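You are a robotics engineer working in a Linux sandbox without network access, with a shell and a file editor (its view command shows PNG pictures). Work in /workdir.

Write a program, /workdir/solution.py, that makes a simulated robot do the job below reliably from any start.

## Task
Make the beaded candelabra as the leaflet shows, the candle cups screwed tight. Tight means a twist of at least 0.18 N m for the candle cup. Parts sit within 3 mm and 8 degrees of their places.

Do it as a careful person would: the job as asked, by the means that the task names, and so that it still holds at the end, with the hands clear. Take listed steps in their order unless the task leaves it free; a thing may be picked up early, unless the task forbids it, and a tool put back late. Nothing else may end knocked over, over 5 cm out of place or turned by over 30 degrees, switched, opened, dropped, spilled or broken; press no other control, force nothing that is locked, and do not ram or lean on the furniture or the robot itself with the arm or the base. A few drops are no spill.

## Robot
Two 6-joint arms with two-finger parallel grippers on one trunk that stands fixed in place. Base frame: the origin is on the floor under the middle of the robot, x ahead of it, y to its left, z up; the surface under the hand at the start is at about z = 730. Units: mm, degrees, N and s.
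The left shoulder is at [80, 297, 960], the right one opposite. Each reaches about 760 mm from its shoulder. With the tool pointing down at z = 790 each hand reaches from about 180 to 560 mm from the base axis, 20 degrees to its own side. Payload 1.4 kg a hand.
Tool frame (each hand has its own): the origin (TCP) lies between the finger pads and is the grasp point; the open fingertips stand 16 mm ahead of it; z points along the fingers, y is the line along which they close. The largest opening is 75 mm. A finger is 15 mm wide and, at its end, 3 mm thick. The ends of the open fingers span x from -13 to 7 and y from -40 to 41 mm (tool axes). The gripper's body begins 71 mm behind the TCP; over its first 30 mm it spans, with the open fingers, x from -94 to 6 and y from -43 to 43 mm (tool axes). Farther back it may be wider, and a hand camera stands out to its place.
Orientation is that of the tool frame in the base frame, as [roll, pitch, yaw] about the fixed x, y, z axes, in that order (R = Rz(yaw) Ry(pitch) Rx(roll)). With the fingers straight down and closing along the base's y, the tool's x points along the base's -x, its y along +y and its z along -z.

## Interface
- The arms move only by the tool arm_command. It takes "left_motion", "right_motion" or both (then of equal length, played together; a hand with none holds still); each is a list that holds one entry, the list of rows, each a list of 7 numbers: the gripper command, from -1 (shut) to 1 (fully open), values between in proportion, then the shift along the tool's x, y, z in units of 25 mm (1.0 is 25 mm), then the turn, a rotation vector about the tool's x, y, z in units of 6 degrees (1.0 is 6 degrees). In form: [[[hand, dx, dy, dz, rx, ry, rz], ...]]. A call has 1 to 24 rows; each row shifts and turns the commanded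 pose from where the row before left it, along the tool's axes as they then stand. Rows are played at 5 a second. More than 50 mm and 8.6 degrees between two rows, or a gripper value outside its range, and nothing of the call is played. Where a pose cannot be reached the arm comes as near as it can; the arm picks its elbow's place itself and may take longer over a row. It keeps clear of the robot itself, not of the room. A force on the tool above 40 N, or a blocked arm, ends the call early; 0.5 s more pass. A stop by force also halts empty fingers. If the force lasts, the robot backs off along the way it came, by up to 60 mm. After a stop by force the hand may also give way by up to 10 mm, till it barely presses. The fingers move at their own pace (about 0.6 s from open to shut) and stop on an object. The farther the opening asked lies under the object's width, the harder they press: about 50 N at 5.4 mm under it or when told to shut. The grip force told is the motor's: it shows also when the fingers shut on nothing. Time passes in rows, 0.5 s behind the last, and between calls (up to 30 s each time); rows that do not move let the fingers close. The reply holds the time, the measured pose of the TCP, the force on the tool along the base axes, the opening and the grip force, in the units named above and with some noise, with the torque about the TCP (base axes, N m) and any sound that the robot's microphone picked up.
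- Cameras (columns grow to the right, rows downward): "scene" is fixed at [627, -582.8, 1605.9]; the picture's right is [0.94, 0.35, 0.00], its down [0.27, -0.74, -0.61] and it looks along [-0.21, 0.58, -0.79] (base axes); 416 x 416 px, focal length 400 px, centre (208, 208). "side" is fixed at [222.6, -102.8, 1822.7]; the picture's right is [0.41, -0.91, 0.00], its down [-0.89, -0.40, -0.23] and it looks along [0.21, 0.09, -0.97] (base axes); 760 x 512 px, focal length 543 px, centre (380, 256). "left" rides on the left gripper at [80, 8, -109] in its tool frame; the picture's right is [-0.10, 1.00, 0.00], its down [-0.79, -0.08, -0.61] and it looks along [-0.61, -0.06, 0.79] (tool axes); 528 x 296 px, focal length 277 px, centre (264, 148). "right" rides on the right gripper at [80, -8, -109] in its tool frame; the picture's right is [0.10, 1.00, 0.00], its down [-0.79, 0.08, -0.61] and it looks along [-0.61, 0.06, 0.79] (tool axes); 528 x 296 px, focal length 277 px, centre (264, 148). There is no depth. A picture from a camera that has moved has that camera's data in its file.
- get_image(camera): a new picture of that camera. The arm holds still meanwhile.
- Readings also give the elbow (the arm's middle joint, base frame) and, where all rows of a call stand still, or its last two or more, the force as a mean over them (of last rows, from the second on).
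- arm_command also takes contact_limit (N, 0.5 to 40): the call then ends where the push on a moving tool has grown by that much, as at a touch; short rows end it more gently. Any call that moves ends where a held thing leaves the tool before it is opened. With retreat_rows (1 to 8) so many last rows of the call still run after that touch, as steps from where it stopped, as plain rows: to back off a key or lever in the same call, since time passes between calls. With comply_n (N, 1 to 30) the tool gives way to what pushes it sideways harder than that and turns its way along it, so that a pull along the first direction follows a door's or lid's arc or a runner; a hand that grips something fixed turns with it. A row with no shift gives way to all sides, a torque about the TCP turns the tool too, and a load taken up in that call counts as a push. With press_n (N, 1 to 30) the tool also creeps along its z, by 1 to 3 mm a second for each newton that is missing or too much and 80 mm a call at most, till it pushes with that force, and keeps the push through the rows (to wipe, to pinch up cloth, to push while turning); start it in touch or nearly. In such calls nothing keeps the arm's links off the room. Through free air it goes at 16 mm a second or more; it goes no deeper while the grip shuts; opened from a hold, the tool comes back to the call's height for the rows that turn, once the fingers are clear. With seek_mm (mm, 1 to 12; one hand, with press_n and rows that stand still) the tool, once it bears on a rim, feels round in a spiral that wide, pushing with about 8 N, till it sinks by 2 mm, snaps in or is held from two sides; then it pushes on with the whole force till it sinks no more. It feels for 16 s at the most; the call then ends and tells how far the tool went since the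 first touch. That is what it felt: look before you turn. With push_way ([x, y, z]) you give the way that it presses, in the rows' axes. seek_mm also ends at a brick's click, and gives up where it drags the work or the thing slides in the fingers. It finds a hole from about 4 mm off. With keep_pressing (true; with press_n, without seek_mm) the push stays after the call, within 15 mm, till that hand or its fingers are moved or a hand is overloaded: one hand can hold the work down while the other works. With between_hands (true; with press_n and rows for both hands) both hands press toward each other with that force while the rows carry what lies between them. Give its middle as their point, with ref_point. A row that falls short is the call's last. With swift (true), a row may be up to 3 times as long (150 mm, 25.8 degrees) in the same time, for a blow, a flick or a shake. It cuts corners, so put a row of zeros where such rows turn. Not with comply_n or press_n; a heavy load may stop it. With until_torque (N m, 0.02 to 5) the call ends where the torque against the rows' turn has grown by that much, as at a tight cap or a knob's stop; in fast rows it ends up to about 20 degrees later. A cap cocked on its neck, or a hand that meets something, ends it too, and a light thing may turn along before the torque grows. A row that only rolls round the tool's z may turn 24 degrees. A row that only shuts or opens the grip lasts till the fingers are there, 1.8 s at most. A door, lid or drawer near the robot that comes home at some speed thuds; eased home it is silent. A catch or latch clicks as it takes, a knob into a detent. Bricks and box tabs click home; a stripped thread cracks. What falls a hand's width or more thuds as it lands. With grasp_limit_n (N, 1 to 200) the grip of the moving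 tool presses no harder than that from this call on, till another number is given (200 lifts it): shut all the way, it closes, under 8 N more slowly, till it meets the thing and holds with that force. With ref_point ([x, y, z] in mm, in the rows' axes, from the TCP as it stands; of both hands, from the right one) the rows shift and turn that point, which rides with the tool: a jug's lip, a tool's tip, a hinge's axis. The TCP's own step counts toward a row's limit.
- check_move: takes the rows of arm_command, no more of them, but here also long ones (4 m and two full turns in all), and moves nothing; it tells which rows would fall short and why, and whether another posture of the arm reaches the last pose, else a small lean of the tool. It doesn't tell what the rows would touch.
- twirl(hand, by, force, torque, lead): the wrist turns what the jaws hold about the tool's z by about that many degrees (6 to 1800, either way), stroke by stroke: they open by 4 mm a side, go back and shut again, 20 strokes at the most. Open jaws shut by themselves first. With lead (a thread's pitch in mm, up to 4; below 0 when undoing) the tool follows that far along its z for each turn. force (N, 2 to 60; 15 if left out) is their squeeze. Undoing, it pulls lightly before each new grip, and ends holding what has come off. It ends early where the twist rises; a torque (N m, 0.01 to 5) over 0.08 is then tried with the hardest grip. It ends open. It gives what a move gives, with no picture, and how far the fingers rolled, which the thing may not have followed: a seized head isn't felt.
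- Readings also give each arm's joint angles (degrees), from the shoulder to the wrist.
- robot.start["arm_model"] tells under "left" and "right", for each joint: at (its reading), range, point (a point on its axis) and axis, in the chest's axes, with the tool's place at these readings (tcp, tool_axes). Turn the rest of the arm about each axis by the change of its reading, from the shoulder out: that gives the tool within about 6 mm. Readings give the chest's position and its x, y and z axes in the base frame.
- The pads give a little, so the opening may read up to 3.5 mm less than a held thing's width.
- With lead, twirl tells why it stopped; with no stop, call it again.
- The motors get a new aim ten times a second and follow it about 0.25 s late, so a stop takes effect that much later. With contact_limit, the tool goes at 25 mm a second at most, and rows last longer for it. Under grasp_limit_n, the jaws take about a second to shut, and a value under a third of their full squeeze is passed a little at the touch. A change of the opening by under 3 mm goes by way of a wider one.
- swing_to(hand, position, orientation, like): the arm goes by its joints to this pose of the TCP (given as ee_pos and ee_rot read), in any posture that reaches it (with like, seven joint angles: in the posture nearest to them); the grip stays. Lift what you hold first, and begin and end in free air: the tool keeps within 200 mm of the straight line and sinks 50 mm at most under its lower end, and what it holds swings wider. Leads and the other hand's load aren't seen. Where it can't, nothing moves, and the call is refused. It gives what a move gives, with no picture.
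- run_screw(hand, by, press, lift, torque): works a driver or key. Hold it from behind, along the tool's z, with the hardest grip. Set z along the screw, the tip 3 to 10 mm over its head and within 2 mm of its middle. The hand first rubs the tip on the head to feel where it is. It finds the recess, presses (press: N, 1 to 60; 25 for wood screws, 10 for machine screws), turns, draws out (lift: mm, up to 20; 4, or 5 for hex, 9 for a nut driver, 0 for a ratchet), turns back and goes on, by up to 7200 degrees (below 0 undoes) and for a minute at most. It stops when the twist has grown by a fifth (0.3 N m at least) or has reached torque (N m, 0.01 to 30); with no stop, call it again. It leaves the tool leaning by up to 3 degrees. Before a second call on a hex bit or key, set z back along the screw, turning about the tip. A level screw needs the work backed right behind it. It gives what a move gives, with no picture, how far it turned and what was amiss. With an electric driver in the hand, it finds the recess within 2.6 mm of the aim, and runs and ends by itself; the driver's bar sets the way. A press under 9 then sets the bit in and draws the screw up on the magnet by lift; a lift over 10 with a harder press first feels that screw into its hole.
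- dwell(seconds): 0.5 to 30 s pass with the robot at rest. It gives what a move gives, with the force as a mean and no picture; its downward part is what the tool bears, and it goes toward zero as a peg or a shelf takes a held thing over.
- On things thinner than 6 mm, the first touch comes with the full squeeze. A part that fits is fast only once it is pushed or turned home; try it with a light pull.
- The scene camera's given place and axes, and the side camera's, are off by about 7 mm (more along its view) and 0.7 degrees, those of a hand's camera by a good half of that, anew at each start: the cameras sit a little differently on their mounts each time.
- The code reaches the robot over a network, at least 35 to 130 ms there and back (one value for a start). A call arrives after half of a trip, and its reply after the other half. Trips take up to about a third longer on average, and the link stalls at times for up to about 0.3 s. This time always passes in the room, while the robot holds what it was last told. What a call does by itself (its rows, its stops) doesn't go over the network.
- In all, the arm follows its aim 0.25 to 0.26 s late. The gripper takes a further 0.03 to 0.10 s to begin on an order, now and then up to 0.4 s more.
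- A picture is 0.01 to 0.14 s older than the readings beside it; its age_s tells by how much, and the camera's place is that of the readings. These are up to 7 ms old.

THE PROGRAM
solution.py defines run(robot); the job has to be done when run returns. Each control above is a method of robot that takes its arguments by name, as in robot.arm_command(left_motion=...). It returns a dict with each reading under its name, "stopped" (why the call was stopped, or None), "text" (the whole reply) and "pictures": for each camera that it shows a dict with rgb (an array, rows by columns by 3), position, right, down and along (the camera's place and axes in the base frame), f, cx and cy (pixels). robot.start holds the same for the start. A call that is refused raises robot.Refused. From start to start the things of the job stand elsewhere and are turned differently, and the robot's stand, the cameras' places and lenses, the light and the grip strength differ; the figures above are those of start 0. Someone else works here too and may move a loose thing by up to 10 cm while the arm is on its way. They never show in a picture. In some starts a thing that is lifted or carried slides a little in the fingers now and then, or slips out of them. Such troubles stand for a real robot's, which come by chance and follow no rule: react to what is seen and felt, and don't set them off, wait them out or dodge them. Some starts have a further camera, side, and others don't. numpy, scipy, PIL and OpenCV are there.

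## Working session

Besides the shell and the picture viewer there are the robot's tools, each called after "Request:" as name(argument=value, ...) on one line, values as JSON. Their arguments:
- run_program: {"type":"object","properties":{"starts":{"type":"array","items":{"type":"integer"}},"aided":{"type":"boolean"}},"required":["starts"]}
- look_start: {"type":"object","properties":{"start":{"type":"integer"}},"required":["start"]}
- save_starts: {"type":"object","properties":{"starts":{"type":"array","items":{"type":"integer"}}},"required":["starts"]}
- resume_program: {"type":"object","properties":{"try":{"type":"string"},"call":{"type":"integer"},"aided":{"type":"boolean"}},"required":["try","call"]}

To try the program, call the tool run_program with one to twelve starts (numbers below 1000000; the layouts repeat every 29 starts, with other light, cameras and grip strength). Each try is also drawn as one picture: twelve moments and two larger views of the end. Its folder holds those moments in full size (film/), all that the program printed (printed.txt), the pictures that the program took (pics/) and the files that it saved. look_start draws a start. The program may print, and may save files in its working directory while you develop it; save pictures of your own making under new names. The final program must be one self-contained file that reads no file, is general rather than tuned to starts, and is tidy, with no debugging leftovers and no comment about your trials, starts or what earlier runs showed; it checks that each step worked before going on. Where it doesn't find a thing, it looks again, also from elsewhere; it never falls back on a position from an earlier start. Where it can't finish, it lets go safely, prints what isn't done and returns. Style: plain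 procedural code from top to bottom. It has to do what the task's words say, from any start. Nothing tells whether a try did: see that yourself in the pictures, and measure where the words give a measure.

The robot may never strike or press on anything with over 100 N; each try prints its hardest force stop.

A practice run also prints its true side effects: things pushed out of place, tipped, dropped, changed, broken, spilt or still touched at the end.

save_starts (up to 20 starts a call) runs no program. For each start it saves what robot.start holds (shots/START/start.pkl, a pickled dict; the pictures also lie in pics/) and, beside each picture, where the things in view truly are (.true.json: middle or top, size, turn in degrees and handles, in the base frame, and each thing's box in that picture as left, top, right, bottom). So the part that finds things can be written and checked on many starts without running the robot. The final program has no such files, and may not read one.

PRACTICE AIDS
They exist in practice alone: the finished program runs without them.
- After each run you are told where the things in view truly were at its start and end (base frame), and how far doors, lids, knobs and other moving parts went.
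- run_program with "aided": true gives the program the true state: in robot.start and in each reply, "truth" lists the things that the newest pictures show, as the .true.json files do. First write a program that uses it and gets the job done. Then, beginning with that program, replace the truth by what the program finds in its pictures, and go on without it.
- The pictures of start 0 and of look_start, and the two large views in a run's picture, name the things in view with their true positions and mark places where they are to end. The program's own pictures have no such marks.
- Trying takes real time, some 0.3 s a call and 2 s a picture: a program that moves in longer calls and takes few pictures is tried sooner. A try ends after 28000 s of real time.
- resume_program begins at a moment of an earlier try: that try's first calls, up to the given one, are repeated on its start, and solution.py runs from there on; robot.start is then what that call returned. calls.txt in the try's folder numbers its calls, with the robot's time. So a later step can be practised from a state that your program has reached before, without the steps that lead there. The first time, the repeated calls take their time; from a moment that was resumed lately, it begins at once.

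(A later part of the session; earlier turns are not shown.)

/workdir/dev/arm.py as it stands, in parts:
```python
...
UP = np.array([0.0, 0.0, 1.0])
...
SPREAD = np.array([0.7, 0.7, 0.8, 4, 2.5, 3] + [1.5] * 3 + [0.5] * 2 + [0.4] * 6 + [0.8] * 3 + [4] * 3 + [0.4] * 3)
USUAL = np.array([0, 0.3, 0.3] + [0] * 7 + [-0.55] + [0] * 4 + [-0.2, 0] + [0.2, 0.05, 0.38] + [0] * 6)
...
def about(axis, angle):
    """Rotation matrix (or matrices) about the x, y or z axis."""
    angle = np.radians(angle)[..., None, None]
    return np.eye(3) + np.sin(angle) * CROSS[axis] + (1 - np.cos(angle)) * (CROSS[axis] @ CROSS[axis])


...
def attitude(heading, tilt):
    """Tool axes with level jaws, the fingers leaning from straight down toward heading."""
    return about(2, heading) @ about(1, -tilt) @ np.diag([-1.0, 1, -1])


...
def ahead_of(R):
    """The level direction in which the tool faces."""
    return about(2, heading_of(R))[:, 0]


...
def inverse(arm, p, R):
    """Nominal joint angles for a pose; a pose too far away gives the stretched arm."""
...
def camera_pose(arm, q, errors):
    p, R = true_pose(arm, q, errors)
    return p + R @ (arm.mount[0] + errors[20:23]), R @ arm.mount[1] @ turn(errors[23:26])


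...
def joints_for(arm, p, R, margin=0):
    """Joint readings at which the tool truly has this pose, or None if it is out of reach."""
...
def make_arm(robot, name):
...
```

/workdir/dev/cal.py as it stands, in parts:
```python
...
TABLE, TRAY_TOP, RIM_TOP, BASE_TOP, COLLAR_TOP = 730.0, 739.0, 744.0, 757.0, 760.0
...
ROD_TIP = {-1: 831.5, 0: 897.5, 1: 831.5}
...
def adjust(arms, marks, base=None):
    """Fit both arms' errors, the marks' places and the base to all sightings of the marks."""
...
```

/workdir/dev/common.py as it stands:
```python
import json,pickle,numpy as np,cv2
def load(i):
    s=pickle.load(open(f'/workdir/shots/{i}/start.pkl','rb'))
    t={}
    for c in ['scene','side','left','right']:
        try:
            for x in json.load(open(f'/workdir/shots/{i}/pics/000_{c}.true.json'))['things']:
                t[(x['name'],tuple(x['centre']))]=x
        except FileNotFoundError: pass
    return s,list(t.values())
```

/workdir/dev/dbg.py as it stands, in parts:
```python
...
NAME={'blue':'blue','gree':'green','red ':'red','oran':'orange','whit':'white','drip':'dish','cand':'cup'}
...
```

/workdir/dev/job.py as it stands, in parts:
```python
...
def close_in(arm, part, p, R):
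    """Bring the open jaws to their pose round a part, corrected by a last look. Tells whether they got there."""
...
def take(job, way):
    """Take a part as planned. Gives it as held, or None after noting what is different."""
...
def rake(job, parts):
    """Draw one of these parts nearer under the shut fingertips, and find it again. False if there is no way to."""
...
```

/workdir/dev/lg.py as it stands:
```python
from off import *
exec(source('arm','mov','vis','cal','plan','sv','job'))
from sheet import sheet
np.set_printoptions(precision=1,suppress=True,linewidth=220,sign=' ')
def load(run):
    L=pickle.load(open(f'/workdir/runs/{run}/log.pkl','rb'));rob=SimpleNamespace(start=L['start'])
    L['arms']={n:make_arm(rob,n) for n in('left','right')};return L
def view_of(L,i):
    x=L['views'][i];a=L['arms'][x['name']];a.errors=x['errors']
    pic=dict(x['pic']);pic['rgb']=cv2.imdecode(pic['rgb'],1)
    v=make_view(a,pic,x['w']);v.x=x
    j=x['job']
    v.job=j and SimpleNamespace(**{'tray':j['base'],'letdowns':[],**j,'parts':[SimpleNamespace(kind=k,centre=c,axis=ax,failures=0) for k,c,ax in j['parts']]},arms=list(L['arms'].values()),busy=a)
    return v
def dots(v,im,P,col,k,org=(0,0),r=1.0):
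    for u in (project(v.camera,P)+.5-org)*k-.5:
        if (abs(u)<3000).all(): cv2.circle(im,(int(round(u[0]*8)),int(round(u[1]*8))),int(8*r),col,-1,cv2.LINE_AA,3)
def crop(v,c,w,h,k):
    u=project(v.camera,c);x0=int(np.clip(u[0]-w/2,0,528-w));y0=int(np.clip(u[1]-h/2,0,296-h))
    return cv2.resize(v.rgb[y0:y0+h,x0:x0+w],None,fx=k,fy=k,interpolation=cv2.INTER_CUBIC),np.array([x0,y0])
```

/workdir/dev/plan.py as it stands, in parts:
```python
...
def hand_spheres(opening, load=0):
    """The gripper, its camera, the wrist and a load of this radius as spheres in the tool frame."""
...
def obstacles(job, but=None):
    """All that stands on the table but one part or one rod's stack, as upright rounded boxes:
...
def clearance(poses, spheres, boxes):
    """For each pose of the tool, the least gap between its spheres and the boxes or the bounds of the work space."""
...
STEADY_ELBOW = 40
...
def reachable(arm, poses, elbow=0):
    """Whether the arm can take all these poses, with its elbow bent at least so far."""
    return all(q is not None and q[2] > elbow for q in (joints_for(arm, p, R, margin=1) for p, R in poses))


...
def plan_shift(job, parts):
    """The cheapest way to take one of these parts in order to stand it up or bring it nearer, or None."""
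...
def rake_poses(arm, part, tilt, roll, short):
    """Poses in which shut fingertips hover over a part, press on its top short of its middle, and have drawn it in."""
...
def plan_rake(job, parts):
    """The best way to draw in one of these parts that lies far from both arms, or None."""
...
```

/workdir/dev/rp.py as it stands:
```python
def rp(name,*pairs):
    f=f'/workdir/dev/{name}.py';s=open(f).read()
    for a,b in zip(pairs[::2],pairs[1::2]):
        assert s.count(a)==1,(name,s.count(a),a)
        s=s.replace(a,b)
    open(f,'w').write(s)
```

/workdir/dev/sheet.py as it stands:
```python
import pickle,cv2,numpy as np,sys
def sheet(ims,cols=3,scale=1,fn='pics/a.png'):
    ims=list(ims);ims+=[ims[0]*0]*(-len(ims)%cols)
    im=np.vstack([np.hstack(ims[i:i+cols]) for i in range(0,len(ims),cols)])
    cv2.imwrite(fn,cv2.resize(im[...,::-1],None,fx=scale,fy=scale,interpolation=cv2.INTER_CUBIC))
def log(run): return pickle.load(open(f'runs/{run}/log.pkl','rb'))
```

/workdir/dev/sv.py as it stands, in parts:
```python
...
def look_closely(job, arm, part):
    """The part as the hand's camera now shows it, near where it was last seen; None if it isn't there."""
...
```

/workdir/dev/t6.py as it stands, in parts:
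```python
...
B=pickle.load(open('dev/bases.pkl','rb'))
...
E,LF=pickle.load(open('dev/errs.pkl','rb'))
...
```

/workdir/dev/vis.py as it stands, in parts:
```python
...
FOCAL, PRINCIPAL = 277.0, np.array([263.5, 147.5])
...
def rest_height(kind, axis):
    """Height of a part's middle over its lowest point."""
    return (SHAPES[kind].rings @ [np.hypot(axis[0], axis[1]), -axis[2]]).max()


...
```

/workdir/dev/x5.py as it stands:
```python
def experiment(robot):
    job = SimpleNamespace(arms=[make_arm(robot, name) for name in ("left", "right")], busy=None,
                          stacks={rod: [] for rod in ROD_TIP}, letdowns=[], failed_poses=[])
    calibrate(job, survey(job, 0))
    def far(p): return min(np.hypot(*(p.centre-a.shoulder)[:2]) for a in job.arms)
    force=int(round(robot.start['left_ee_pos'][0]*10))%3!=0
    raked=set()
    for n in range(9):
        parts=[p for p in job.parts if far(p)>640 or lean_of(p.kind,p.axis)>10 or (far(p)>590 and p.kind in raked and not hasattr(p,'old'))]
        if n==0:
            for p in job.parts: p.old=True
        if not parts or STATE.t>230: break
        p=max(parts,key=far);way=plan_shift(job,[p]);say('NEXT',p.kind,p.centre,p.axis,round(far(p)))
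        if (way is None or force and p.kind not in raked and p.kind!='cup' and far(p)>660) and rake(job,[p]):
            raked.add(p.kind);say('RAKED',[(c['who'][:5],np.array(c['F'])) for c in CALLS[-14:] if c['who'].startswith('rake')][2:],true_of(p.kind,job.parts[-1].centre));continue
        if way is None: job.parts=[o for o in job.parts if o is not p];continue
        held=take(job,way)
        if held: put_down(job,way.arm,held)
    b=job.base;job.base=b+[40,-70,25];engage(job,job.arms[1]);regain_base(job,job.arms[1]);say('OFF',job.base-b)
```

```bash
cd /workdir; cat > dev/w37.py <<'EOF'
# recalibrate on cached marks with other priors, and score on the close looks
from lg import *
import lg,copy
from multiprocessing import Pool
M=pickle.load(open('dev/marks.pkl','rb'));K=pickle.load(open('dev/looks.pkl','rb'))
def one(a):
    run,U,S=a;m=copy.deepcopy(M[run]);lg.USUAL=U;lg.SPREAD=S;A={x.name:x for x in m['arms']}
    for k in m['marks']: k.sightings=[SimpleNamespace(view=SimpleNamespace(arm=A[n],q=q),pixel=px) for n,q,px in k.sightings]
    lg.adjust(m['arms'],m['marks'],m['base']);o=[]
    for r in K:
        if r['run']!=run: continue
        p,R=camera_pose(A[r['arm']],r['q'],A[r['arm']].errors);l=(r['c']-p)@R
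        d=R[:,:2]@((r['pixel']-PRINCIPAL)/FOCAL*l[2]-l[:2])
        los=(r['c']-p)/np.linalg.norm(r['c']-p);side=np.cross(UP,los);side/=np.linalg.norm(side);up=np.cross(los,side)
        o.append((r['arm']=='left',r['r'],d@side,d@up))
    T=[t for tt in m['truth'] if tt for t in tt if NAME.get(t['name'][:4])];pe=[]
    for k in m['marks']:
        c=[np.array(t['centre'],float) for t in T if NAME[t['name'][:4]]==k.kind]
        if c and k.rod is None:
            c=min(c,key=lambda c:np.linalg.norm(c-k.centre))
            if np.linalg.norm(c-k.centre)<10: pe.append([c[0],*(k.centre-c)])
    return o,pe,[x.errors for x in m['arms']]
def score(U,S,pool):
    R=pool.map(one,[(r,U,S) for r in M if not r.startswith('012')]);o=np.array(sum([r[0] for r in R],[]));pe=np.array(sum([r[1] for r in R],[]))
    np.set_printoptions(precision=2)
    for a,b in((0,400),(400,480),(480,560),(560,620),(620,660),(660,800)):
        print(a,b,*[f'{n} {e.mean(0)} sd {e.std(0)}' for n in(1,0) for e in[o[(o[:,0]==n)&(o[:,1]>a)&(o[:,1]<=b),2:]] if len(e)])
    print('rms',np.sqrt((o[:,2:]**2).mean(0)),'parts near',pe[pe[:,0]<450,1:].mean(0),'far',pe[pe[:,0]>600,1:].mean(0),'sd',pe[:,1:].std(0));return np.array([r[2] for r in R])
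if __name__=='__main__':
    pool=Pool(2);U=USUAL.copy();S=SPREAD.copy();score(U,S,pool)
    for i,v in {1:.09,2:.4,8:-.28,10:-.85,11:.08,12:-.08,13:-.06,14:-.12,15:-.57,17:.5,18:.09,19:.31,23:-.16}.items(): U[i]=v
    score(U,S,pool)
    S[11:17]=.2;S[17:20]=.4;S[9:11]=.25;score(U,S,pool)
EOF
time OMP_NUM_THREADS=1 python3 dev/w37.py
```

```text
0 400 1 [-0.5   0.36] sd [ 0.88  0.75] 0 [ 0.24 -0.25] sd [ 0.91  0.77]
400 480 1 [-0.37 -0.29] sd [ 1.14  0.83] 0 [ 0.36 -0.84] sd [ 0.98  0.9 ]
480 560 1 [-0.83 -1.22] sd [ 1.35  1.06] 0 [ 0.94 -0.97] sd [ 1.14  0.97]
560 620 1 [-0.96 -1.78] sd [ 1.65  1.1 ] 0 [ 0.75 -2.04] sd [ 1.15  1.36]
620 660 1 [-1.22 -1.1 ] sd [ 1.5   1.56] 0 [ 1.25 -2.24] sd [ 1.01  1.  ]
660 800 1 [-0.29 -2.38] sd [ 2.14  1.89] 0 [ 0.89 -2.53] sd [ 1.43  2.23]
rms [ 1.48  1.79] parts near [ 0.02  0.16  0.06] far [-0.48  0.39 -0.05] sd [ 1.    0.98  0.32]
0 400 1 [-0.41  0.38] sd [ 0.85  0.73] 0 [ 0.24 -0.26] sd [ 0.84  0.79]
400 480 1 [-0.33 -0.19] sd [ 1.15  0.82] 0 [ 0.27 -0.71] sd [ 0.96  0.92]
480 560 1 [-0.76 -1.02] sd [ 1.41  1.06] 0 [ 0.86 -0.78] sd [ 1.2   0.99]
560 620 1 [-0.77 -1.48] sd [ 1.61  1.09] 0 [ 0.59 -1.7 ] sd [ 1.16  1.42]
620 660 1 [-1.06 -0.64] sd [ 1.48  1.55] 0 [ 1.11 -1.86] sd [ 1.06  1.02]
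660 800 1 [ 0.05 -1.88] sd [ 2.3   1.91] 0 [ 0.68 -2.06] sd [ 1.35  2.21]
rms [ 1.44  1.61] parts near [ 0.31  0.14  0.04] far [-0.14  0.4  -0.03] sd [ 0.98  0.96  0.31]
0 400 1 [-0.38  0.08] sd [ 0.84  0.56] 0 [ 0.28 -0.23] sd [ 0.85  0.66]
400 480 1 [-0.34 -0.18] sd [ 1.13  0.74] 0 [ 0.3  -0.59] sd [ 0.97  0.85]
480 560 1 [-0.79 -0.87] sd [ 1.41  0.98] 0 [ 0.9  -0.75] sd [ 1.19  0.9 ]
560 620 1 [-0.82 -1.3 ] sd [ 1.58  1.04] 0 [ 0.66 -1.53] sd [ 1.12  1.38]
620 660 1 [-1.18 -0.47] sd [ 1.48  1.36] 0 [ 1.15 -1.56] sd [ 1.12  0.93]
660 800 1 [-0.   -1.35] sd [ 2.39  1.53] 0 [ 0.62 -1.74] sd [ 1.29  1.91]
rms [ 1.46  1.38] parts near [ 0.37  0.16  0.04] far [-0.14  0.34 -0.02] sd [ 0.95  0.93  0.3 ]
real	0m31.169s
user	0m55.680s
sys	0m0.097s
```

```bash
cd /workdir; cat > dev/w38.py <<'EOF'
from w37 import *
def resid(U,S,pool):
    R=pool.map(one,[(r,U,S) for r in M if not r.startswith('012')]);o=np.array(sum([r[0] for r in R],[]))
    pe=np.array(sum([r[1] for r in R],[]))
    return o,pe
if __name__=='__main__':
    pool=Pool(2);U=USUAL.copy();S=SPREAD.copy()
    for i,v in {1:.09,2:.4,8:-.28,10:-.85,11:.08,12:-.08,13:-.06,14:-.12,15:-.57,17:.5,18:.09,19:.31,23:-.16}.items(): U[i]=v
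    S[11:17]=.2;S[17:20]=.4;S[9:11]=.25
    o0,p0=resid(U,S,pool);idx=[1,2,6,8,10,11,12,13,14,15,16,17,18,19,23];J=[]
    for i in idx:
        V=U.copy();V[i]+=S[i]*2;o,p=resid(V,S,pool);J.append(((o-o0)[:,2:].ravel()/2, (p-p0)[:,1:].ravel()/2 if len(p)==len(p0) else 0*p0[:,1:].ravel()))
    pickle.dump((U,S,idx,o0,p0,J),open('dev/lin38.pkl','wb'))
    A=np.array([np.r_[a,b] for a,b in J]).T;y=np.r_[o0[:,2:].ravel(),p0[:,1:].ravel()]
    for lam in(30,10,3):
        d=-np.linalg.solve(A.T@A+lam*np.eye(len(idx)),A.T@y);V=U.copy();V[idx]+=d*S[idx];np.set_printoptions(precision=2);print(lam,V);score(V,S,pool)
EOF
time OMP_NUM_THREADS=1 python3 dev/w38.py
```

```text
30 [ 0.   -0.47  0.35  0.    0.    0.   -0.28  0.    0.48  0.   -0.92  0.16 -0.13 -0.16 -0.09 -0.56 -0.08  0.17  0.01  0.42  0.    0.    0.   -0.05  0.    0.  ]
0 400 1 [-0.39  0.25] sd [ 0.82  0.53] 0 [ 0.26 -0.06] sd [ 0.86  0.66]
400 480 1 [-0.26  0.19] sd [ 1.11  0.74] 0 [ 0.22 -0.19] sd [ 0.96  0.86]
480 560 1 [-0.62 -0.24] sd [ 1.36  0.97] 0 [ 0.73 -0.11] sd [ 1.15  0.91]
560 620 1 [-0.67 -0.39] sd [ 1.6   1.04] 0 [ 0.44 -0.61] sd [ 1.1   1.41]
620 660 1 [-0.85  0.62] sd [ 1.47  1.34] 0 [ 0.87 -0.37] sd [ 1.    0.91]
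660 800 1 [ 0.41 -0.16] sd [ 2.35  1.56] 0 [ 0.19 -0.39] sd [ 1.37  1.92]
rms [ 1.39  1.08] parts near [ 0.25  0.16  0.03] far [-0.08  0.37 -0.01] sd [ 0.94  0.97  0.3 ]
10 [ 0.   -0.94  0.22  0.    0.    0.   -0.3   0.    0.38  0.   -0.95  0.17 -0.06 -0.2  -0.07 -0.45 -0.18 -0.13  0.03  0.43  0.    0.    0.   -0.01  0.    0.  ]
0 400 1 [-0.4   0.17] sd [ 0.82  0.52] 0 [ 0.27 -0.12] sd [ 0.86  0.65]
400 480 1 [-0.25  0.21] sd [ 1.1   0.73] 0 [ 0.2  -0.16] sd [ 0.95  0.85]
480 560 1 [-0.58 -0.14] sd [ 1.36  0.96] 0 [ 0.69  0.  ] sd [ 1.15  0.9 ]
560 620 1 [-0.61 -0.26] sd [ 1.59  1.02] 0 [ 0.37 -0.48] sd [ 1.11  1.37]
620 660 1 [-0.77  0.67] sd [ 1.47  1.28] 0 [ 0.76 -0.21] sd [ 0.97  0.91]
660 800 1 [ 0.49 -0.16] sd [ 2.31  1.55] 0 [ 0.09 -0.27] sd [ 1.38  1.86]
rms [ 1.37  1.05] parts near [ 0.22  0.15  0.02] far [-0.1   0.38  0.01] sd [ 0.94  0.96  0.3 ]
3 [ 0.   -1.54  0.08  0.    0.    0.   -0.26  0.   -0.06  0.   -0.99  0.19  0.04 -0.21 -0.03 -0.26 -0.34 -0.71  0.09  0.37  0.    0.    0.   -0.03  0.    0.  ]
0 400 1 [-0.4   0.11] sd [ 0.81  0.52] 0 [ 0.25 -0.18] sd [ 0.83  0.64]
400 480 1 [-0.23  0.24] sd [ 1.1   0.73] 0 [ 0.16 -0.13] sd [ 0.93  0.83]
480 560 1 [-0.53 -0.03] sd [ 1.35  0.95] 0 [ 0.64  0.12] sd [ 1.16  0.89]
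560 620 1 [-0.55 -0.14] sd [ 1.59  1.  ] 0 [ 0.27 -0.38] sd [ 1.12  1.31]
620 660 1 [-0.69  0.64] sd [ 1.47  1.2 ] 0 [ 0.62 -0.06] sd [ 0.93  0.94]
660 800 1 [ 0.52 -0.25] sd [ 2.24  1.54] 0 [-0.02 -0.18] sd [ 1.41  1.77]
rms [ 1.34  1.01] parts near [ 0.18  0.16 -0.  ] far [-0.1   0.39  0.03] sd [ 0.94  0.96  0.3 ]
real	3m17.551s
user	5m55.565s
sys	0m0.201s
```

```bash
cd /workdir/dev; python3 - <<'EOF'
from rp import rp
rp('arm','''SPREAD = np.array([0.7, 0.7, 0.8, 4, 2.5, 3] + [1.5] * 3 + [0.5] * 2 + [0.4] * 6 + [0.8] * 3 + [4] * 3 + [0.4] * 3)
USUAL = np.array([0, 0.3, 0.3] + [0] * 7 + [-0.55] + [0] * 4 + [-0.2, 0] + [0.2, 0.05, 0.38] + [0] * 6)
''','''SPREAD = np.array([0.7, 0.7, 0.8, 4, 2.5, 3] + [1.5] * 3 + [0.25] * 2 + [0.2] * 6 + [0.4] * 3 + [4] * 3 + [0.4] * 3)
USUAL = np.array([0, -0.47, 0.35, 0, 0, 0] + [-0.3, 0, 0.5] + [0, -0.92] + [0.16, -0.13, -0.16, -0.09, -0.56, -0.08]
                 + [0.17, 0, 0.42] + [0] * 6)
''','# Expected size of each error of an arm: joint zeros, place and lean of its foot,','# Spread and usual size of each error of an arm: joint zeros, place and lean of its foot,')
EOF
cd ..; cat dev/t7.py; python3 - <<'EOF'
import sys;sys.path.insert(0,'dev')
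import common,numpy as np
for s in range(29):
    T=common.load(s)[1]
    o=[]
    for t in T:
        c=np.array(t['centre']);r=min(np.hypot(c[0]-60,c[1]-y) for y in(300,-300))
        if r>640 and t['name'][:4] in('blue','gree','red ','oran','whit','drip','cand'): o.append((t['name'][:8],c.tolist(),round(r)))
    print(s,o)
EOF
ls runs/020_start3 runs/020_start3/film 2>/dev/null | head -30
```

```text
exec(open('dev/t6.py').read().split('def one')[0])
def one(s):
    st,T=common.load(s);rob=SimpleNamespace(start=st);A=[make_arm(rob,n) for n in('left','right')]
    base=np.array([*B[s],0.]);P=[(NAME[x['name'][:4]],np.array(x['centre'])) for x in T]
    job=SimpleNamespace(arms=A,busy=None,failed_poses=[],base=base,tray=base,leaflet=LF.get(s,np.array([175,-190,160])),stacks={r:[] for r in ROD_TIP},parts=[SimpleNamespace(kind=k,centre=c,axis=UP,failures=0) for k,c in P])
    o=[]
    for p in job.parts:
        r=min(np.hypot(*(p.centre-a.shoulder)[:2]) for a in A)
        if r>675:
            res=[];t=time.time()
            for e in E[:10]:
                for a,x in zip(A,e): a.errors=x
                w=plan_rake(job,[p]);res.append('--' if w is None else f'{w.style}e{joints_for(w.arm,*rake_poses(w.arm,p,*w.style)[2])[2]:.0f}'.replace(' ',''))
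            o.append(f'{s} {p.kind} r{r:.0f} {time.time()-t:.0f}s '+' '.join(res))
    return o
for r in Pool(2).map(one,[3,5,6,11,16,21,22,10]):
    for x in r: print(x)
0 [('orange b', [715.0, 338.0, 742.0], 656), ('drip dis', [729.0, -256.0, 735.0], 670)]
1 [('red lant', [646.0, -10.0, 749.0], 654)]
2 []
3 [('white di', [702.0, -277.0, 736.0], 642), ('orange b', [794.0, -199.0, 742.0], 741)]
4 []
5 [('white di', [743.0, 210.0, 736.0], 689)]
6 [('orange b', [698.0, 381.0, 742.0], 643), ('drip dis', [754.0, 298.0, 735.0], 694), ('blue rou', [730.0, -281.0, 740.0], 670), ('candle c', [649.0, -35.0, 757.0], 646)]
7 []
8 [('orange b', [700.0, 204.0, 742.0], 647)]
9 []
10 [('orange b', [736.0, -308.0, 742.0], 676)]
11 [('drip dis', [740.0, 293.0, 735.0], 680)]
12 [('green la', [645.0, 24.0, 752.0], 647), ('white di', [698.0, 371.0, 736.0], 642), ('drip dis', [723.0, -273.0, 735.0], 664)]
13 [('candle c', [646.0, -21.0, 757.0], 649)]
14 []
15 [('candle c', [726.0, -152.0, 748.0], 682)]
16 [('blue rou', [643.0, 34.0, 749.0], 641), ('white di', [738.0, -247.0, 736.0], 680), ('orange b', [765.0, 302.0, 742.0], 705), ('blue rou', [706.0, 336.0, 740.0], 647)]
17 [('drip dis', [675.0, 96.0, 744.0], 648), ('candle c', [676.0, -41.0, 757.0], 668)]
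18 []
19 []
20 [('blue rou', [641.0, 22.0, 749.0], 644), ('drip dis', [711.0, -401.0, 735.0], 659)]
21 [('blue rou', [687.0, -32.0, 749.0], 682), ('white di', [668.0, 24.0, 745.0], 668)]
22 [('orange b', [735.0, 337.0, 742.0], 676)]
23 [('orange b', [635.0, 5.0, 751.0], 646)]
24 [('candle c', [722.0, -229.0, 748.0], 666)]
25 [('white di', [644.0, 22.0, 745.0], 647)]
26 [('orange b', [692.0, 507.0, 742.0], 665), ('red lant', [660.0, -37.0, 749.0], 655)]
27 [('blue rou', [707.0, 257.0, 740.0], 648)]
28 [('red lant', [637.0, -9.0, 749.0], 646)]
runs/020_start3:
calls.txt
film
film.png
log.pkl
out.txt
pics
printed.txt
solution.py

runs/020_start3/film:
00_0s.png
01_16s.png
02_35s.png
03_55s.png
04_76s.png
05_97s.png
06_109s.png
07_129s.png
08_155s.png
09_188s.png
10_223s.png
11_253s.png
```

Request:
look_start(start=3)

```text
time: 0.0
left_ee_pos: [310.3, 123.1, 962.2]
left_ee_rot: [-179.7, 0.1, 179.9]
left_wrist_force: [0.0, -0.2, 0.0]
left_moment: [-0.01, 0.0, -0.01]
left_width: 75.1
left_grip_force: 0.0
left_joint angles: [30.9, 15.5, 0.0, 90.9, 73.3, 89.8, 30.8]
left_elbow: [137.9, 253.1, 1214.0]
right_ee_pos: [268.0, -456.3, 961.8]
right_ee_rot: [-179.5, 0.0, 179.8]
right_wrist_force: [0.8, 0.1, -0.9]
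right_moment: [0.02, -0.03, -0.02]
right_width: 75.1
right_grip_force: 0.0
right_joint angles: [-31.6, 5.2, 0.0, 103.3, 71.2, 90.4, -31.4]
right_elbow: [96.9, -322.9, 1223.1]
chest position: [-0.1, -0.0, 960.1]
chest axes: [[1.0, 0.0, 0.0], [0.0, 1.0, 0.0], [0.0, 0.0, 1.0]]
pictures: runs/021_start3/pics/000_scene.png, runs/021_start3/pics/000_right.png, runs/021_start3/pics/000_left.png, runs/021_start3/pics/000_side.png
```

View /workdir/runs/021_start3/pics/000_scene.png

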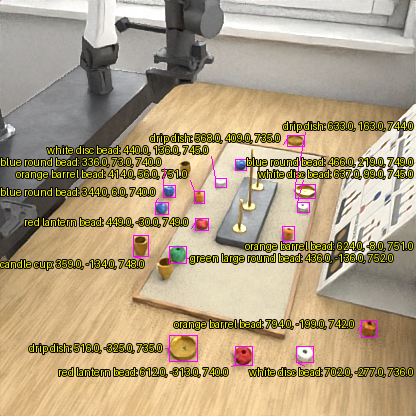

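```bash
cd /workdir; grep -n -E "calibrated|RAKE|NEXT|look|stop" runs/020_start3/out.txt | cut -c1-260 | head -20; cat dev/w32.py; cat dev/w16.py
```

```text
1:  55.1 #56 calibrated True (array([ 530.6,   44.3,    0. ]), array([ 177., -183.,  234.]), {}, [('dish', 0.91), ('white', 0.9), ('dish', 0.89)])
5:  55.1 #56 NEXT orange [ 793.4 -198.6  742. ] [ 0.  0.  1.] 740
6:  55.1 #56 RAKE ('right', 'orange', array([ 793.4, -198.6,  742. ]), array([ 0.,  0.,  1.]), (66, 90, -4), np.float64(15.1), 'err [-0.6  0.4 -0. ] tilt 0')
7:  68.1 #59  look v26 1.16 moved [ 0.1  0.7 -1.2] axis [ 0.  0.  1.] err [-0.5  1.2 -1.2] tilt 0
9:  86.7 #71 RAKED [('rake<', array([ 4.5, -0.2, -0.8])), ('rake<', array([ 4.3,  1.5, -2.3])), ('rake<', array([ 4.9,  0. , -3.3]))] err [-0.3  0.9 -0.1] tilt 0
11:  86.7 #71 NEXT orange [ 794.7 -198.1  741.9] [ 0.  0.  1.] 742
12:  86.7 #71 RAKE ('right', 'orange', array([ 794.7, -198.1,  741.9]), array([ 0.,  0.,  1.]), (66, 90, -4), np.float64(15.5), 'err [-0.3  0.9 -0.1] tilt 0')
13:  93.9 #75  look v30 1.16 moved [-0.3  2.  -1.2] axis [ 0.  0.  1.] err [-0.6  2.9 -1.3] tilt 0
15: 112.7 #87 RAKED [('rake<', array([ 4.6,  0. , -1.1])), ('rake<', array([ 3.6,  0.6, -2.5])), ('rake<', array([ 2.8, -0.3, -0.8]))] err [ 0.1  0.6 -0.1] tilt 0
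17: 112.7 #87 NEXT orange [ 795.1 -198.4  741.9] [ 0.  0.  1.] 742
18: 112.7 #87 RAKE ('right', 'orange', array([ 795.1, -198.4,  741.9]), array([ 0.,  0.,  1.]), (66, 90, -4), np.float64(15.6), 'err [ 0.1  0.6 -0.1] tilt 0')
19: 119.5 #91  look v34 1.16 moved [-0.5  2.8 -1.2] axis [ 0.  0.  1.] err [-0.4  3.4 -1.3] tilt 0
21: 138.8 #103 RAKED [('rake<', array([ 3.5,  0.5, -1.4])), ('rake<', array([ 4.8,  0.3, -2.8])), ('rake<', array([ 0.3, -0.4, -0.6]))] err [-0.7  0.3 -0.2] tilt 0
23: 138.8 #103 NEXT orange [ 794.3 -198.7  741.8] [ 0.  0.  1.] 741
24: 138.8 #103 RAKE ('right', 'orange', array([ 794.3, -198.7,  741.8]), array([ 0.,  0.,  1.]), (66, 90, -4), np.float64(15.4), 'err [-0.7  0.3 -0.2] tilt 0')
25: 145.5 #107  look v38 1.15 moved [ 0.6  2.4 -1. ] axis [ 0.  0.  1.] err [-0.1  2.7 -1.2] tilt 0
27: 165.9 #119 RAKED [('rake<', array([ 3.6, -0.2, -0.7])), ('rake<', array([ 3.5,  0.6, -1.4])), ('rake<', array([-4.2, -0.6,  1.3]))] err [-0.9  0.5 -0.1] tilt 0
29: 165.9 #119 NEXT orange [ 794.1 -198.5  741.9] [ 0.  0.  1.] 741
30: 165.9 #119 RAKE ('right', 'orange', array([ 794.1, -198.5,  741.9]), array([ 0.,  0.,  1.]), (66, 90, -4), np.float64(15.3), 'err [-0.9  0.5 -0.1] tilt 0')
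31: 172.6 #123  look v42 1.17 moved [ 0.5  1.7 -1.2] axis [ 0.  0.  1.] err [-0.4  2.2 -1.3] tilt 0
from lg import *
import re
for run in sys.argv[1:]:
    L=load(run);R=re.findall(r"RAKE \('(\w+)', '(\w+)', array\(\[(.*?)\]\).*?\((\d+), (-?\d+), (-?\d+)\)",open(f'runs/{run}/out.txt').read())
    V=[x for x in L['views'] if x['job']];k=-1;print(run)
    for n in L['arms']:
        X=[x for x in V if x['name']==n]
        if X: L['arms'][n].errors=X[-1]['errors']
    for c in L['calls']:
        if c['who']=='shut_jaws<rake': k+=1;print(R[k])
        if k>1: break
        if c['who'].startswith(('rake<','steer<rake')):
            a=L['arms'][c['name']];cen=np.array(R[k][2].split(','),float);H=about(2,bearing(a,cen));o=[]
            for q in (c['goal'],c['q']):
                p,Rm=true_pose(a,q,a.errors);toe=[0.5, 0, 15.5] - np.clip(3 * Rm[2], -1, 1) * [5.5, 2.5, 0];o.append((p+Rm@toe-cen-SHAPES[R[k][1]].half*UP)@H)
            print('  ',c['who'][:5],*o,f"e{c['q'][2]:.0f}",np.array(c['F']),c['w'],(c['stop'] or '')[:30])
from lg import *
# usage: w16 run:i,j ...  whole views, turned upright
ims=[]
for a in sys.argv[1:]:
    run,idx=a.split(':');L=load(run)
    for i in map(int,idx.split(',')):
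        v=view_of(L,i);im=v.rgb[::-1,::-1,].copy()[:, 64:464]
        cv2.putText(im,f'{run[9:]}:{i}',(3,14),0,.5,(255,0,255),2);ims.append(im)
sheet(ims,min(4,len(ims)),1)
```

```bash
cd /workdir; cat > dev/w39.py <<'EOF'
from lg import *
L=load('020_start3');a=L['arms']['right'];a.errors=USUAL
box=np.array([[0,0,0,2000,2000,0,TABLE]],float)
for opening,z in((0,748),(32,749)):
  print('opening',opening)
  for tilt in range(50,83,4):
    o=[]
    for roll in(0,20,30,40,50,60,75,90):
        R=attitude(8,tilt)@about(2,roll);out=about(2,8)[:,0]
        def pose(r): return a.shoulder*[1,1,0]+r*out+z*UP-R@[0.5,0,15.5 if opening==0 else 8],R
        S=hand_spheres(opening);gap=((pose(700)[0]+S[:,:3]@R.T)[:,2]-S[:,3]).min()-TABLE
        r=[max((r for r in range(650,800,2) if reachable(a,[pose(r)],e)),default=0) for e in(0,35)]
        o.append(f'{r[0]}/{r[1]} g{gap:3.0f}')
    print(tilt,' | '.join(o))
EOF
python3 dev/w39.py; python3 dev/w32.py 020_start3 020_start32 2>&1 | cut -c1-150 | head -40
```

```text
opening 0
50 700/692 g 15 | 702/694 g 15 | 704/696 g 15 | 706/698 g 15 | 708/700 g 15 | 712/704 g 15 | 718/710 g 15 | 726/716 g 16
54 712/704 g 13 | 714/706 g 14 | 716/708 g 14 | 718/710 g 14 | 720/712 g 14 | 724/716 g 15 | 730/720 g 15 | 734/726 g 16
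58 724/716 g  2 | 726/718 g  4 | 728/720 g  9 | 730/720 g 14 | 732/724 g 14 | 734/726 g 14 | 738/730 g 15 | 742/734 g 16
62 736/728 g -9 | 736/728 g -7 | 738/730 g -2 | 738/730 g  5 | 740/732 g 13 | 742/734 g 14 | 746/738 g 15 | 750/742 g 15
66 744/736 g-20 | 746/736 g-18 | 746/738 g-13 | 746/738 g -6 | 748/740 g  3 | 750/742 g 14 | 752/744 g 14 | 754/746 g 15
70 752/744 g-31 | 752/744 g-29 | 752/744 g-24 | 754/746 g-16 | 754/746 g -7 | 754/746 g  4 | 756/748 g 11 | 758/750 g  8
74 758/750 g-42 | 758/750 g-39 | 758/750 g-34 | 758/750 g-27 | 758/750 g-18 | 758/750 g -6 | 758/750 g  4 | 758/750 g  1
78 762/754 g-53 | 762/754 g-50 | 762/754 g-45 | 762/752 g-37 | 760/752 g-28 | 760/752 g-16 | 758/750 g -2 | 758/750 g -6
82 764/756 g-63 | 764/756 g-60 | 762/754 g-55 | 762/754 g-47 | 760/752 g-38 | 760/752 g-26 | 758/750 g -9 | 756/746 g-12
opening 32
50 694/686 g 11 | 696/688 g  7 | 698/690 g  5 | 700/692 g  3 | 702/694 g  1 | 706/698 g  1 | 712/704 g -0 | 720/710 g -0
54 706/698 g 10 | 708/700 g  6 | 710/702 g  4 | 712/704 g  3 | 714/706 g  1 | 718/710 g  0 | 722/714 g -1 | 728/720 g -1
58 718/710 g -1 | 720/712 g  1 | 720/712 g  4 | 722/714 g  2 | 724/716 g  1 | 728/720 g -0 | 732/724 g -1 | 736/728 g -1
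62 728/720 g-12 | 730/722 g -9 | 730/722 g -5 | 732/724 g  2 | 734/726 g  0 | 736/728 g -1 | 738/730 g -1 | 742/734 g -1
66 738/730 g-22 | 738/730 g-20 | 738/730 g-15 | 740/732 g -8 | 740/732 g  0 | 742/734 g -1 | 744/736 g -2 | 748/738 g -1
70 744/736 g-33 | 746/736 g-30 | 746/738 g-25 | 746/738 g-18 | 746/738 g -9 | 748/740 g -1 | 748/740 g -2 | 750/742 g -2
74 750/742 g-43 | 750/742 g-40 | 750/742 g-35 | 750/742 g-28 | 750/742 g-19 | 750/742 g -7 | 752/742 g -2 | 752/742 g -2
78 754/746 g-53 | 754/746 g-50 | 754/746 g-45 | 754/746 g-38 | 754/744 g-28 | 752/744 g-17 | 752/744 g -4 | 750/742 g -7
82 756/748 g-63 | 756/748 g-60 | 756/748 g-55 | 754/746 g-47 | 754/746 g-38 | 752/744 g-26 | 750/742 g -9 | 748/740 g-12
020_start3
('right', 'orange', ' 793.4, -198.6,  742. ', '66', '90', '-4')
   rake< [ 4.3  0.7  4.8] [ 4.5  0.2  5.8] e37 [-2.8  0.8  1.6] 0.0 
   steer [ 4.   1.3  3.8] [ 4.6  0.2  6. ] e37 [-2.7 -0.5  1.4] 0.0 
   rake< [ 3.7  1.9 -7.2] [ 4.4  1.2 -3.8] e36 [-3.6  0.2  2.2] 0.0 
   rake< [-16.4   1.5  -7.2] [-16.6   1.1  -9.7] e52 [ 4.5 -0.2 -0.8] 0.0 
   rake< [-35.6   1.   -7.2] [-36.2   0.8  -8.9] e63 [ 4.3  1.5 -2.3] 0.0 
   rake< [-36.1   0.9  32.8] [-35.8   0.4  32.8] e67 [ 4.9  0.  -3.3] 0.0 
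('right', 'orange', ' 794.7, -198.1,  741.9', '66', '90', '-4')
   rake< [ 4.   2.   4.8] [ 3.9  2.1  6.9] e37 [-4.5 -0.4  1.3] 0.0 
   steer [ 4.1  2.   2.7] [ 4.6  1.8  4.5] e36 [-3.9  0.1  0.9] 0.0 
   rake< [ 3.5  2.2 -7.2] [ 5.   1.9 -2.8] e34 [ 5.9  0.2 -1.9] 0.0 
   rake< [-17.5   2.3  -7.2] [-17.9   1.6  -9.5] e51 [ 4.6  0.  -1.1] 0.0 
   rake< [-35.6   2.5  -7.2] [-36.5   2.1  -9. ] e62 [ 3.6  0.6 -2.5] 0.0 
   rake< [-36.5   2.1  32.8] [-36.2   1.7  32.2] e67 [ 2.8 -0.3 -0.8] 0.0 
('right', 'orange', ' 795.1, -198.4,  741.9', '66', '90', '-4')
020_start32
('right', 'orange', ' 793.6, -198. ,  742. ', '66', '90', '-4')
   rake< [ 2.1  1.5  2. ] [ 3.2  1.1  3.5] e39 [-5.5 -0.9  2.4] 0.0 
   steer [ 1.   2.   0.5] [ 2.2  2.2  1.1] e39 [ 0.7 -0.7  0.3] 0.0 
   rake< [  0.9   1.3 -10. ] [ 3.6  1.  -5.6] e36 [-2.8 -0.1  2. ] 0.0 
   rake< [-20.5   1.8 -10. ] [-20.1   1.5 -12.7] e54 [ 4.8 -0.5 -3.1] 0.0 
   rake< [-38.3   1.8 -10. ] [-37.4   0.3 -12.2] e63 [ 2.6  0.6 -1.7] 0.0 
   rake< [-37.3   0.4  30. ] [-35.8  -0.2  29.4] e67 [ 2.5 -0.3 -0.9] 0.0 
('right', 'orange', ' 792.8, -198.2,  741.9', '66', '90', '-4')
   rake< [ 2.8  3.6  2.1] [ 3.6  4.4  3. ] e39 [-3.7 -1.   1.4] 0.0 
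   steer [ 2.   2.9  1.1] [ 2.   3.9 -0. ] e40 [ 4.4 -0.7 -1.1] 0.0 
   rake< [ 2.8  2.6 -9.9] [ 4.6  3.4 -5.9] e36 [-2.1  0.5  1.3] 0.0 
   rake< [-19.    2.8  -9.9] [-19.3   4.5 -12.4] e54 [ 3.5 -0.5 -2.3] 0.0 
   rake< [-36.9   1.7  -9.9] [-37.9   3.1 -12.5] e64 [ 4.9  0.  -3.8] 0.0 
   rake< [-37.9   3.2  30.1] [-37.9   4.9  28.4] e68 [ 1.3 -0.5 -1.1] 0.0 
('right', 'orange', ' 794.7, -197.9,  741.9', '66', '90', '-4')
```

```bash
cd /workdir/dev; mkdir -p old/v16; cp {arm,mov,vis,cal,plan,sv,job,dbg}.py old/v16/; python3 - <<'EOF'
from rp import rp
rp('plan','''def rake_poses(arm, part, tilt, roll, short):
    """Poses in which shut fingertips hover over a part, press on its top short of its middle, and have drawn it in."""
''','''def rake_poses(arm, part, tilt, roll, beyond):
    """Poses in which shut fingertips hover over a part, press on its top beyond its middle, and have drawn it in."""
''','''    p = part.centre + (rest_height(part.kind, -part.axis) - 6) * UP - short * outward - R @ toe
    return [(p + up * UP - back * outward, R) for up, back in ((30, 12), (12, 0), (0, 0), (0, 20), (0, 40), (40, 45))]
''','''    top = rest_height(part.kind, -part.axis)
    press = min(2 * top - 4, 12)
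    p = part.centre + (top - press) * UP + beyond * outward - R @ toe
    path = ((press + 24, 12), (press + 6, 0), (0, 0), (0, 20), (0, 45), (40, 50))
    return [(p + up * UP - back * outward, R) for up, back in path]
''','''        shorts = (6, 13) if part.kind == "dish" else (-4, 0, 4)
        for style in itertools.product(range(46, 75, 4), (0, 50, -50, 90, -90), shorts):
''','''        beyonds = (-6, -13) if part.kind == "dish" else (16, 12, 8, 4, 0)
        for style in itertools.product(range(46, 75, 4), (0, 40, -40, 65, -65, 90, -90), beyonds):
''','''            gap = clearance(poses, spheres, boxes).min()
            if gap > 1 and reachable(arm, poses):
                strain = max(STEADY_ELBOW - joints_for(arm, *poses[2])[2], 0) / 5
                cost = strain + abs(style[1]) / 60 + style[2] / 4 + distance / 50 - min(gap, 6) / 3
''','''            gap = clearance(poses, spheres, boxes).min() if reachable(arm, poses, 24) else 0
            if gap > 1:
                strain = max(STEADY_ELBOW - joints_for(arm, *poses[2])[2], 0) / 5 + tried_in_vain(job, poses[2])
                cost = strain + style[0] / 20 + abs(style[1]) / 90 - style[2] / 3 + distance / 50 - min(gap, 6) / 3
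''','''def effort(job, pose, tilt, swerve, gap):
    """A cost for a way of holding the tool: steep or flat, turned aside, close to other things, or tried in vain."""
    failed = sum(np.linalg.norm(pose[0] - p) < 20 and np.abs(pose[1] - R).max() < 0.15 for p, R in job.failed_poses)
    return abs(tilt - 35) / 12 + (swerve / 40) ** 2 + max(12 - gap, 0) ** 2 / 25 + 30 * (gap < 0.5) + 2 * failed
''','''def tried_in_vain(job, pose):
    return sum(np.linalg.norm(pose[0] - p) < 20 and np.abs(pose[1] - R).max() < 0.15 for p, R in job.failed_poses)


def effort(job, pose, tilt, swerve, gap):
    """A cost for a way of holding the tool: steep or flat, turned aside, close to other things, or tried in vain."""
    nearness = max(12 - gap, 0) ** 2 / 25 + 30 * (gap < 0.5)
    return abs(tilt - 35) / 12 + (swerve / 40) ** 2 + nearness + 2 * tried_in_vain(job, pose)
''')
rp('job','''    seen.failures += 1
    if close_in(arm, seen, *pose):
''','''    # After a miss the fingertips go a little lower and farther.
    deeper = min(seen.failures, 2) * (ahead_of(pose[1]) - 1.5 * UP)
    seen.failures += 1
    if close_in(arm, seen, pose[0] + deeper, pose[1]):
''','''    poses = rake_poses(arm, part if halt else look_closely(job, arm, part) or part, *way.style)
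''','''    poses = rake_poses(arm, part if halt else look_closely(job, arm, part) or part, *way.style)
    job.failed_poses.append(poses[2])
''','''        if way is None or way.part.failures > 2:
''','''        if way is None or way.part.failures > 1:
''','''        way = plan_shift(job, parts)
        if way is None and not rake(job, parts):
            return
        held = way and take(job, way)
''','''        way = plan_shift(job, parts)
        if (way is None or way.part.failures > 1) and rake(job, [way.part] if way else parts):
            continue
        if way is None:
            return
        held = take(job, way)
''','''    for _ in range(8):
        parts = [part for part in job.parts if hemmed_in''','''    for _ in range(12):
        parts = [part for part in job.parts if hemmed_in''')
EOF
cd ..; sed -i 's/\[3,5,6,11,16,21,22,10\]/[3,5,6,11,16,21,15,10]/' dev/t7.py; sed -n 1,12p dev/t6.py; time OMP_NUM_THREADS=1 python3 dev/t7.py
```

```text
from off import *
import glob
exec(source('arm','mov','vis','cal','plan','sv','job'))
np.set_printoptions(precision=0,suppress=True,linewidth=200)
from multiprocessing import Pool
B=pickle.load(open('dev/bases.pkl','rb'))
if not os.path.exists('dev/errs.pkl'):
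    E=[];LF={}
    for f in sorted(glob.glob('runs/01[2-5]_start*/log.pkl')):
        L=pickle.load(open(f,'rb'))
        try:
            V=[x for x in L['views'] if x['job']]
3 orange r741 7s -- (66,65,8)e34 -- -- (66,65,8)e41 (66,65,0)e28 (66,65,4)e31 (66,65,8)e40 (66,65,8)e38 (66,65,8)e44
5 white r689 20s (54,40,16)e44 (58,40,16)e40 (58,40,16)e44 (58,40,16)e44 (58,65,16)e40 (58,40,16)e45 (58,40,16)e38 (58,40,16)e47 (54,40,16)e52 (54,40,16)e49
6 dish r694 8s (50,-40,-6)e47 (54,-40,-6)e46 (54,-40,-6)e49 (54,-40,-6)e48 (54,-40,-6)e41 (50,-40,-6)e40 (54,-40,-6)e43 (50,-40,-6)e43 (46,-40,-6)e46 (46,-40,-6)e43
11 dish r680 8s (46,0,-6)e43 (50,0,-6)e43 (50,0,-6)e46 (50,0,-6)e46 (50,40,-6)e42 (50,0,-6)e47 (50,0,-6)e40 (50,0,-6)e49 (46,0,-6)e52 (46,0,-6)e49
16 white r680 21s (58,65,16)e45 (50,40,16)e42 (58,65,16)e47 (58,65,16)e45 (50,40,16)e47 (54,40,16)e42 (54,40,16)e47 (50,40,16)e46 (50,40,16)e45 (50,40,16)e50
16 orange r705 17s (58,-65,16)e45 (62,-65,16)e40 (62,-65,16)e43 (62,-65,16)e43 (62,-65,16)e34 (62,-65,16)e45 (62,-65,16)e36 (58,-65,16)e40 (54,-65,16)e47 (54,-65,16)e44
21 blue r682 35s -- -- -- -- -- -- -- -- -- --
15 cup r682 21s (58,40,16)e39 (50,40,16)e41 (58,40,16)e42 (58,40,16)e40 (50,40,16)e46 (54,40,16)e41 (54,40,16)e46 (50,40,16)e45 (50,40,16)e43 (50,40,16)e49
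10 orange r676 21s (58,-40,16)e44 (50,0,16)e41 (58,-40,16)e46 (58,-40,16)e45 (50,0,16)e46 (54,40,16)e46 (50,40,16)e40 (50,0,16)e45 (50,0,16)e44 (50,0,16)e49
real	1m20.447s
user	2m37.231s
sys	0m0.080s
```

```bash
cd /workdir; cat > dev/w40.py <<'EOF'
from w37 import *
# fresh calibrations under the present priors, for the planner tests
if __name__=='__main__':
    R=Pool(2).map(one,[(r,USUAL,SPREAD) for r in M]);E,LF=pickle.load(open('dev/errs.pkl','rb'))
    pickle.dump(([r[2] for r in R],LF),open('dev/errs.pkl','wb'))
EOF
sed -n 12,20p dev/t6.py; python3 dev/w40.py; cat > dev/t9.py <<'EOF'
exec(open('dev/t6.py').read().split('def one')[0])
s=3;st,T=common.load(s);rob=SimpleNamespace(start=st);A=[make_arm(rob,n) for n in('left','right')]
base=np.array([*B[s],0.]);P=[(NAME[x['name'][:4]],np.array(x['centre'])) for x in T]
job=SimpleNamespace(arms=A,busy=None,failed_poses=[],base=base,tray=base,leaflet=LF.get(s),stacks={r:[] for r in ROD_TIP},parts=[SimpleNamespace(kind=k,centre=c,axis=UP,failures=0) for k,c in P])
p=max(job.parts,key=lambda p:p.centre[0])
for e in E[:27]:
    for a,x in zip(A,e): a.errors=x
    w=plan_rake(job,[p]);a=A[1];o=[]
    if not w:
        for st in((66,65,0),(70,90,0),(70,-90,0)):
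            poses=rake_poses(a,p,*st);o.append((st,[None if q is None else int(q[2]) for q in (joints_for(a,*x,margin=1) for x in poses)],inverse(a,*poses[2]),clearance(poses,hand_spheres(0),np.vstack([obstacles(job,but=p),[0,0,0,2000,2000,0,TABLE]])).min().round()))
    print(w and w.style,e[1][:6].round(1).tolist(),*o,sep='\n   ' if o else ' ')
EOF
python3 dev/t9.py
```

```text
            V=[x for x in L['views'] if x['job']]
            e=[[x for x in V if x['name']==n][-1]['errors'] for n in('left','right')];E.append(e);LF[int(f.split('start')[1].split('/')[0])%29]=V[-1]['job']['leaflet']
        except Exception as x: print(f,x)
    pickle.dump((E,LF),open('dev/errs.pkl','wb'))
E,LF=pickle.load(open('dev/errs.pkl','rb'))
def one(s):
    st,T=common.load(s);rob=SimpleNamespace(start=st);A=[make_arm(rob,n) for n in('left','right')]
    base=np.array([*B[s],0.]);P=[(NAME[x['name'][:4]],np.array(x['centre'])) for x in T]
    job=SimpleNamespace(arms=A,busy=None,failed_poses=[],base=base,tray=base,leaflet=LF.get(s,np.array([175,-190,160])),stacks={r:[] for r in ROD_TIP},parts=[SimpleNamespace(kind=k,centre=c,axis=UP,failures=0) for k,c in P])
None
   [-0.9, 0.1, 0.1, -4.1, 1.9, 4.2]
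   ((66, 65, 0), [33, None, None, 37, 56, 62], array([  4.,  90.,  36., -11.,   4.,  63.]), np.float64(6.0))
   ((70, 90, 0), [44, 25, None, 43, 60, 67], array([  3.,  91.,  43., -23.,   4.,  88.]), np.float64(-9.0))
   ((70, -90, 0), [43, 25, None, 43, 60, 67], array([ 12.,  91.,  43., -23.,  -4., -88.]), np.float64(-9.0))
(66, 65, 8) [-0.0, 0.2, 0.4, 1.5, -0.1, -2.4]
None
   [-0.1, -0.1, 0.7, -3.9, 0.8, -2.9]
   ((66, 65, 0), [37, None, None, 39, 57, 63], array([  4.,  90.,  36., -11.,   4.,  63.]), np.float64(6.0))
   ((70, 90, 0), [46, 30, 22, 45, 61, 68], array([  3.,  91.,  43., -23.,   4.,  88.]), np.float64(-9.0))
   ((70, -90, 0), [46, 31, 23, 46, 61, 68], array([ 12.,  91.,  43., -23.,  -4., -88.]), np.float64(-9.0))
(66, 65, 0) [0.1, 0.3, 0.8, -1.6, 0.5, -1.1]
(66, 65, 8) [0.4, 0.5, 1.2, -0.6, -0.4, -3.5]
(66, 65, 8) [1.2, 0.2, 0.6, 2.8, -3.9, -0.2]
(66, 65, 8) [-0.0, -0.1, 0.9, 2.1, 1.3, -1.8]
(66, 65, 8) [0.2, 0.4, 0.9, 3.4, -1.4, 1.0]
(66, 65, 4) [-0.6, 0.3, 1.0, -0.6, 3.4, 2.5]
(66, 65, 8) [0.2, 0.2, 0.6, 1.1, -0.0, -2.5]
None
   [-0.0, 0.1, 0.4, -2.7, -0.1, -0.6]
   ((66, 65, 0), [41, 21, None, 43, 60, 66], array([  4.,  90.,  36., -11.,   4.,  63.]), np.float64(6.0))
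   ((70, 90, 0), [49, 35, 30, 49, 63, 70], array([  3.,  91.,  43., -23.,   4.,  88.]), np.float64(-9.0))
   ((70, -90, 0), [49, 36, 31, 49, 64, 70], array([ 12.,  91.,  43., -23.,  -4., -88.]), np.float64(-9.0))
(66, 65, 8) [-0.2, 0.5, 0.8, 3.1, 1.2, -1.3]
(66, 65, 8) [0.3, 0.2, 0.9, -0.1, -0.7, 2.3]
(66, 65, 4) [0.0, 0.2, 1.0, -0.6, 1.0, -1.6]
(66, 65, 8) [0.1, 0.5, 0.9, 2.8, 1.0, 2.0]
None
   [-0.6, 0.1, 0.6, -4.7, 1.9, 4.7]
   ((66, 65, 0), [32, None, None, 35, 55, 61], array([  4.,  90.,  36., -11.,   4.,  63.]), np.float64(6.0))
   ((70, 90, 0), [42, 23, None, 42, 59, 66], array([  3.,  91.,  43., -23.,   4.,  88.]), np.float64(-9.0))
   ((70, -90, 0), [42, 22, None, 42, 59, 66], array([ 12.,  91.,  43., -23.,  -4., -88.]), np.float64(-9.0))
(66, 65, 8) [0.2, -0.2, 0.8, 0.7, -1.0, 3.6]
None
   [-0.1, -0.1, 0.9, -4.3, 0.9, -2.8]
   ((66, 65, 0), [37, None, None, 39, 57, 63], array([  4.,  90.,  36., -11.,   4.,  63.]), np.float64(6.0))
   ((70, 90, 0), [45, 30, 22, 45, 61, 68], array([  3.,  91.,  43., -23.,   4.,  88.]), np.float64(-9.0))
   ((70, -90, 0), [46, 31, 23, 46, 61, 68], array([ 12.,  91.,  43., -23.,  -4., -88.]), np.float64(-9.0))
(66, 65, 8) [0.3, 0.2, 0.9, 2.7, -0.8, -0.5]
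(66, 65, 0) [-0.1, 0.1, 0.4, -1.7, 0.1, 1.1]
(66, 65, 8) [0.3, 0.2, 0.4, 6.3, -1.6, -1.2]
(66, 65, 8) [0.1, 0.1, 0.9, 1.9, 1.2, -1.7]
(66, 65, 8) [0.2, 0.2, 0.5, 3.9, -1.5, 1.0]
(66, 65, 4) [-0.0, 0.1, 0.7, -0.3, 1.0, -1.5]
(66, 65, 8) [-0.1, 0.3, 0.8, 1.6, 0.4, 0.6]
(66, 65, 8) [-0.0, 0.0, 0.4, 2.9, 1.2, 2.2]
(66, 65, 8) [0.1, 0.4, 1.1, 2.7, 1.0, 2.0]
```

```bash
cd /workdir/dev; python3 - <<'EOF'
from rp import rp
rp('plan','(16, 12, 8, 4, 0)','(16, 12, 8, 4, 0, -4)','reachable(arm, poses, 24)','reachable(arm, poses, 22)')
s=open('x5.py').read().split('    b=job.base')[0].replace('STATE.t>230','STATE.t>210');open('x5.py','w').write(s)
EOF
cd ..; python3 dev/mk.py dbg x5
```

```text
1930 lines
```

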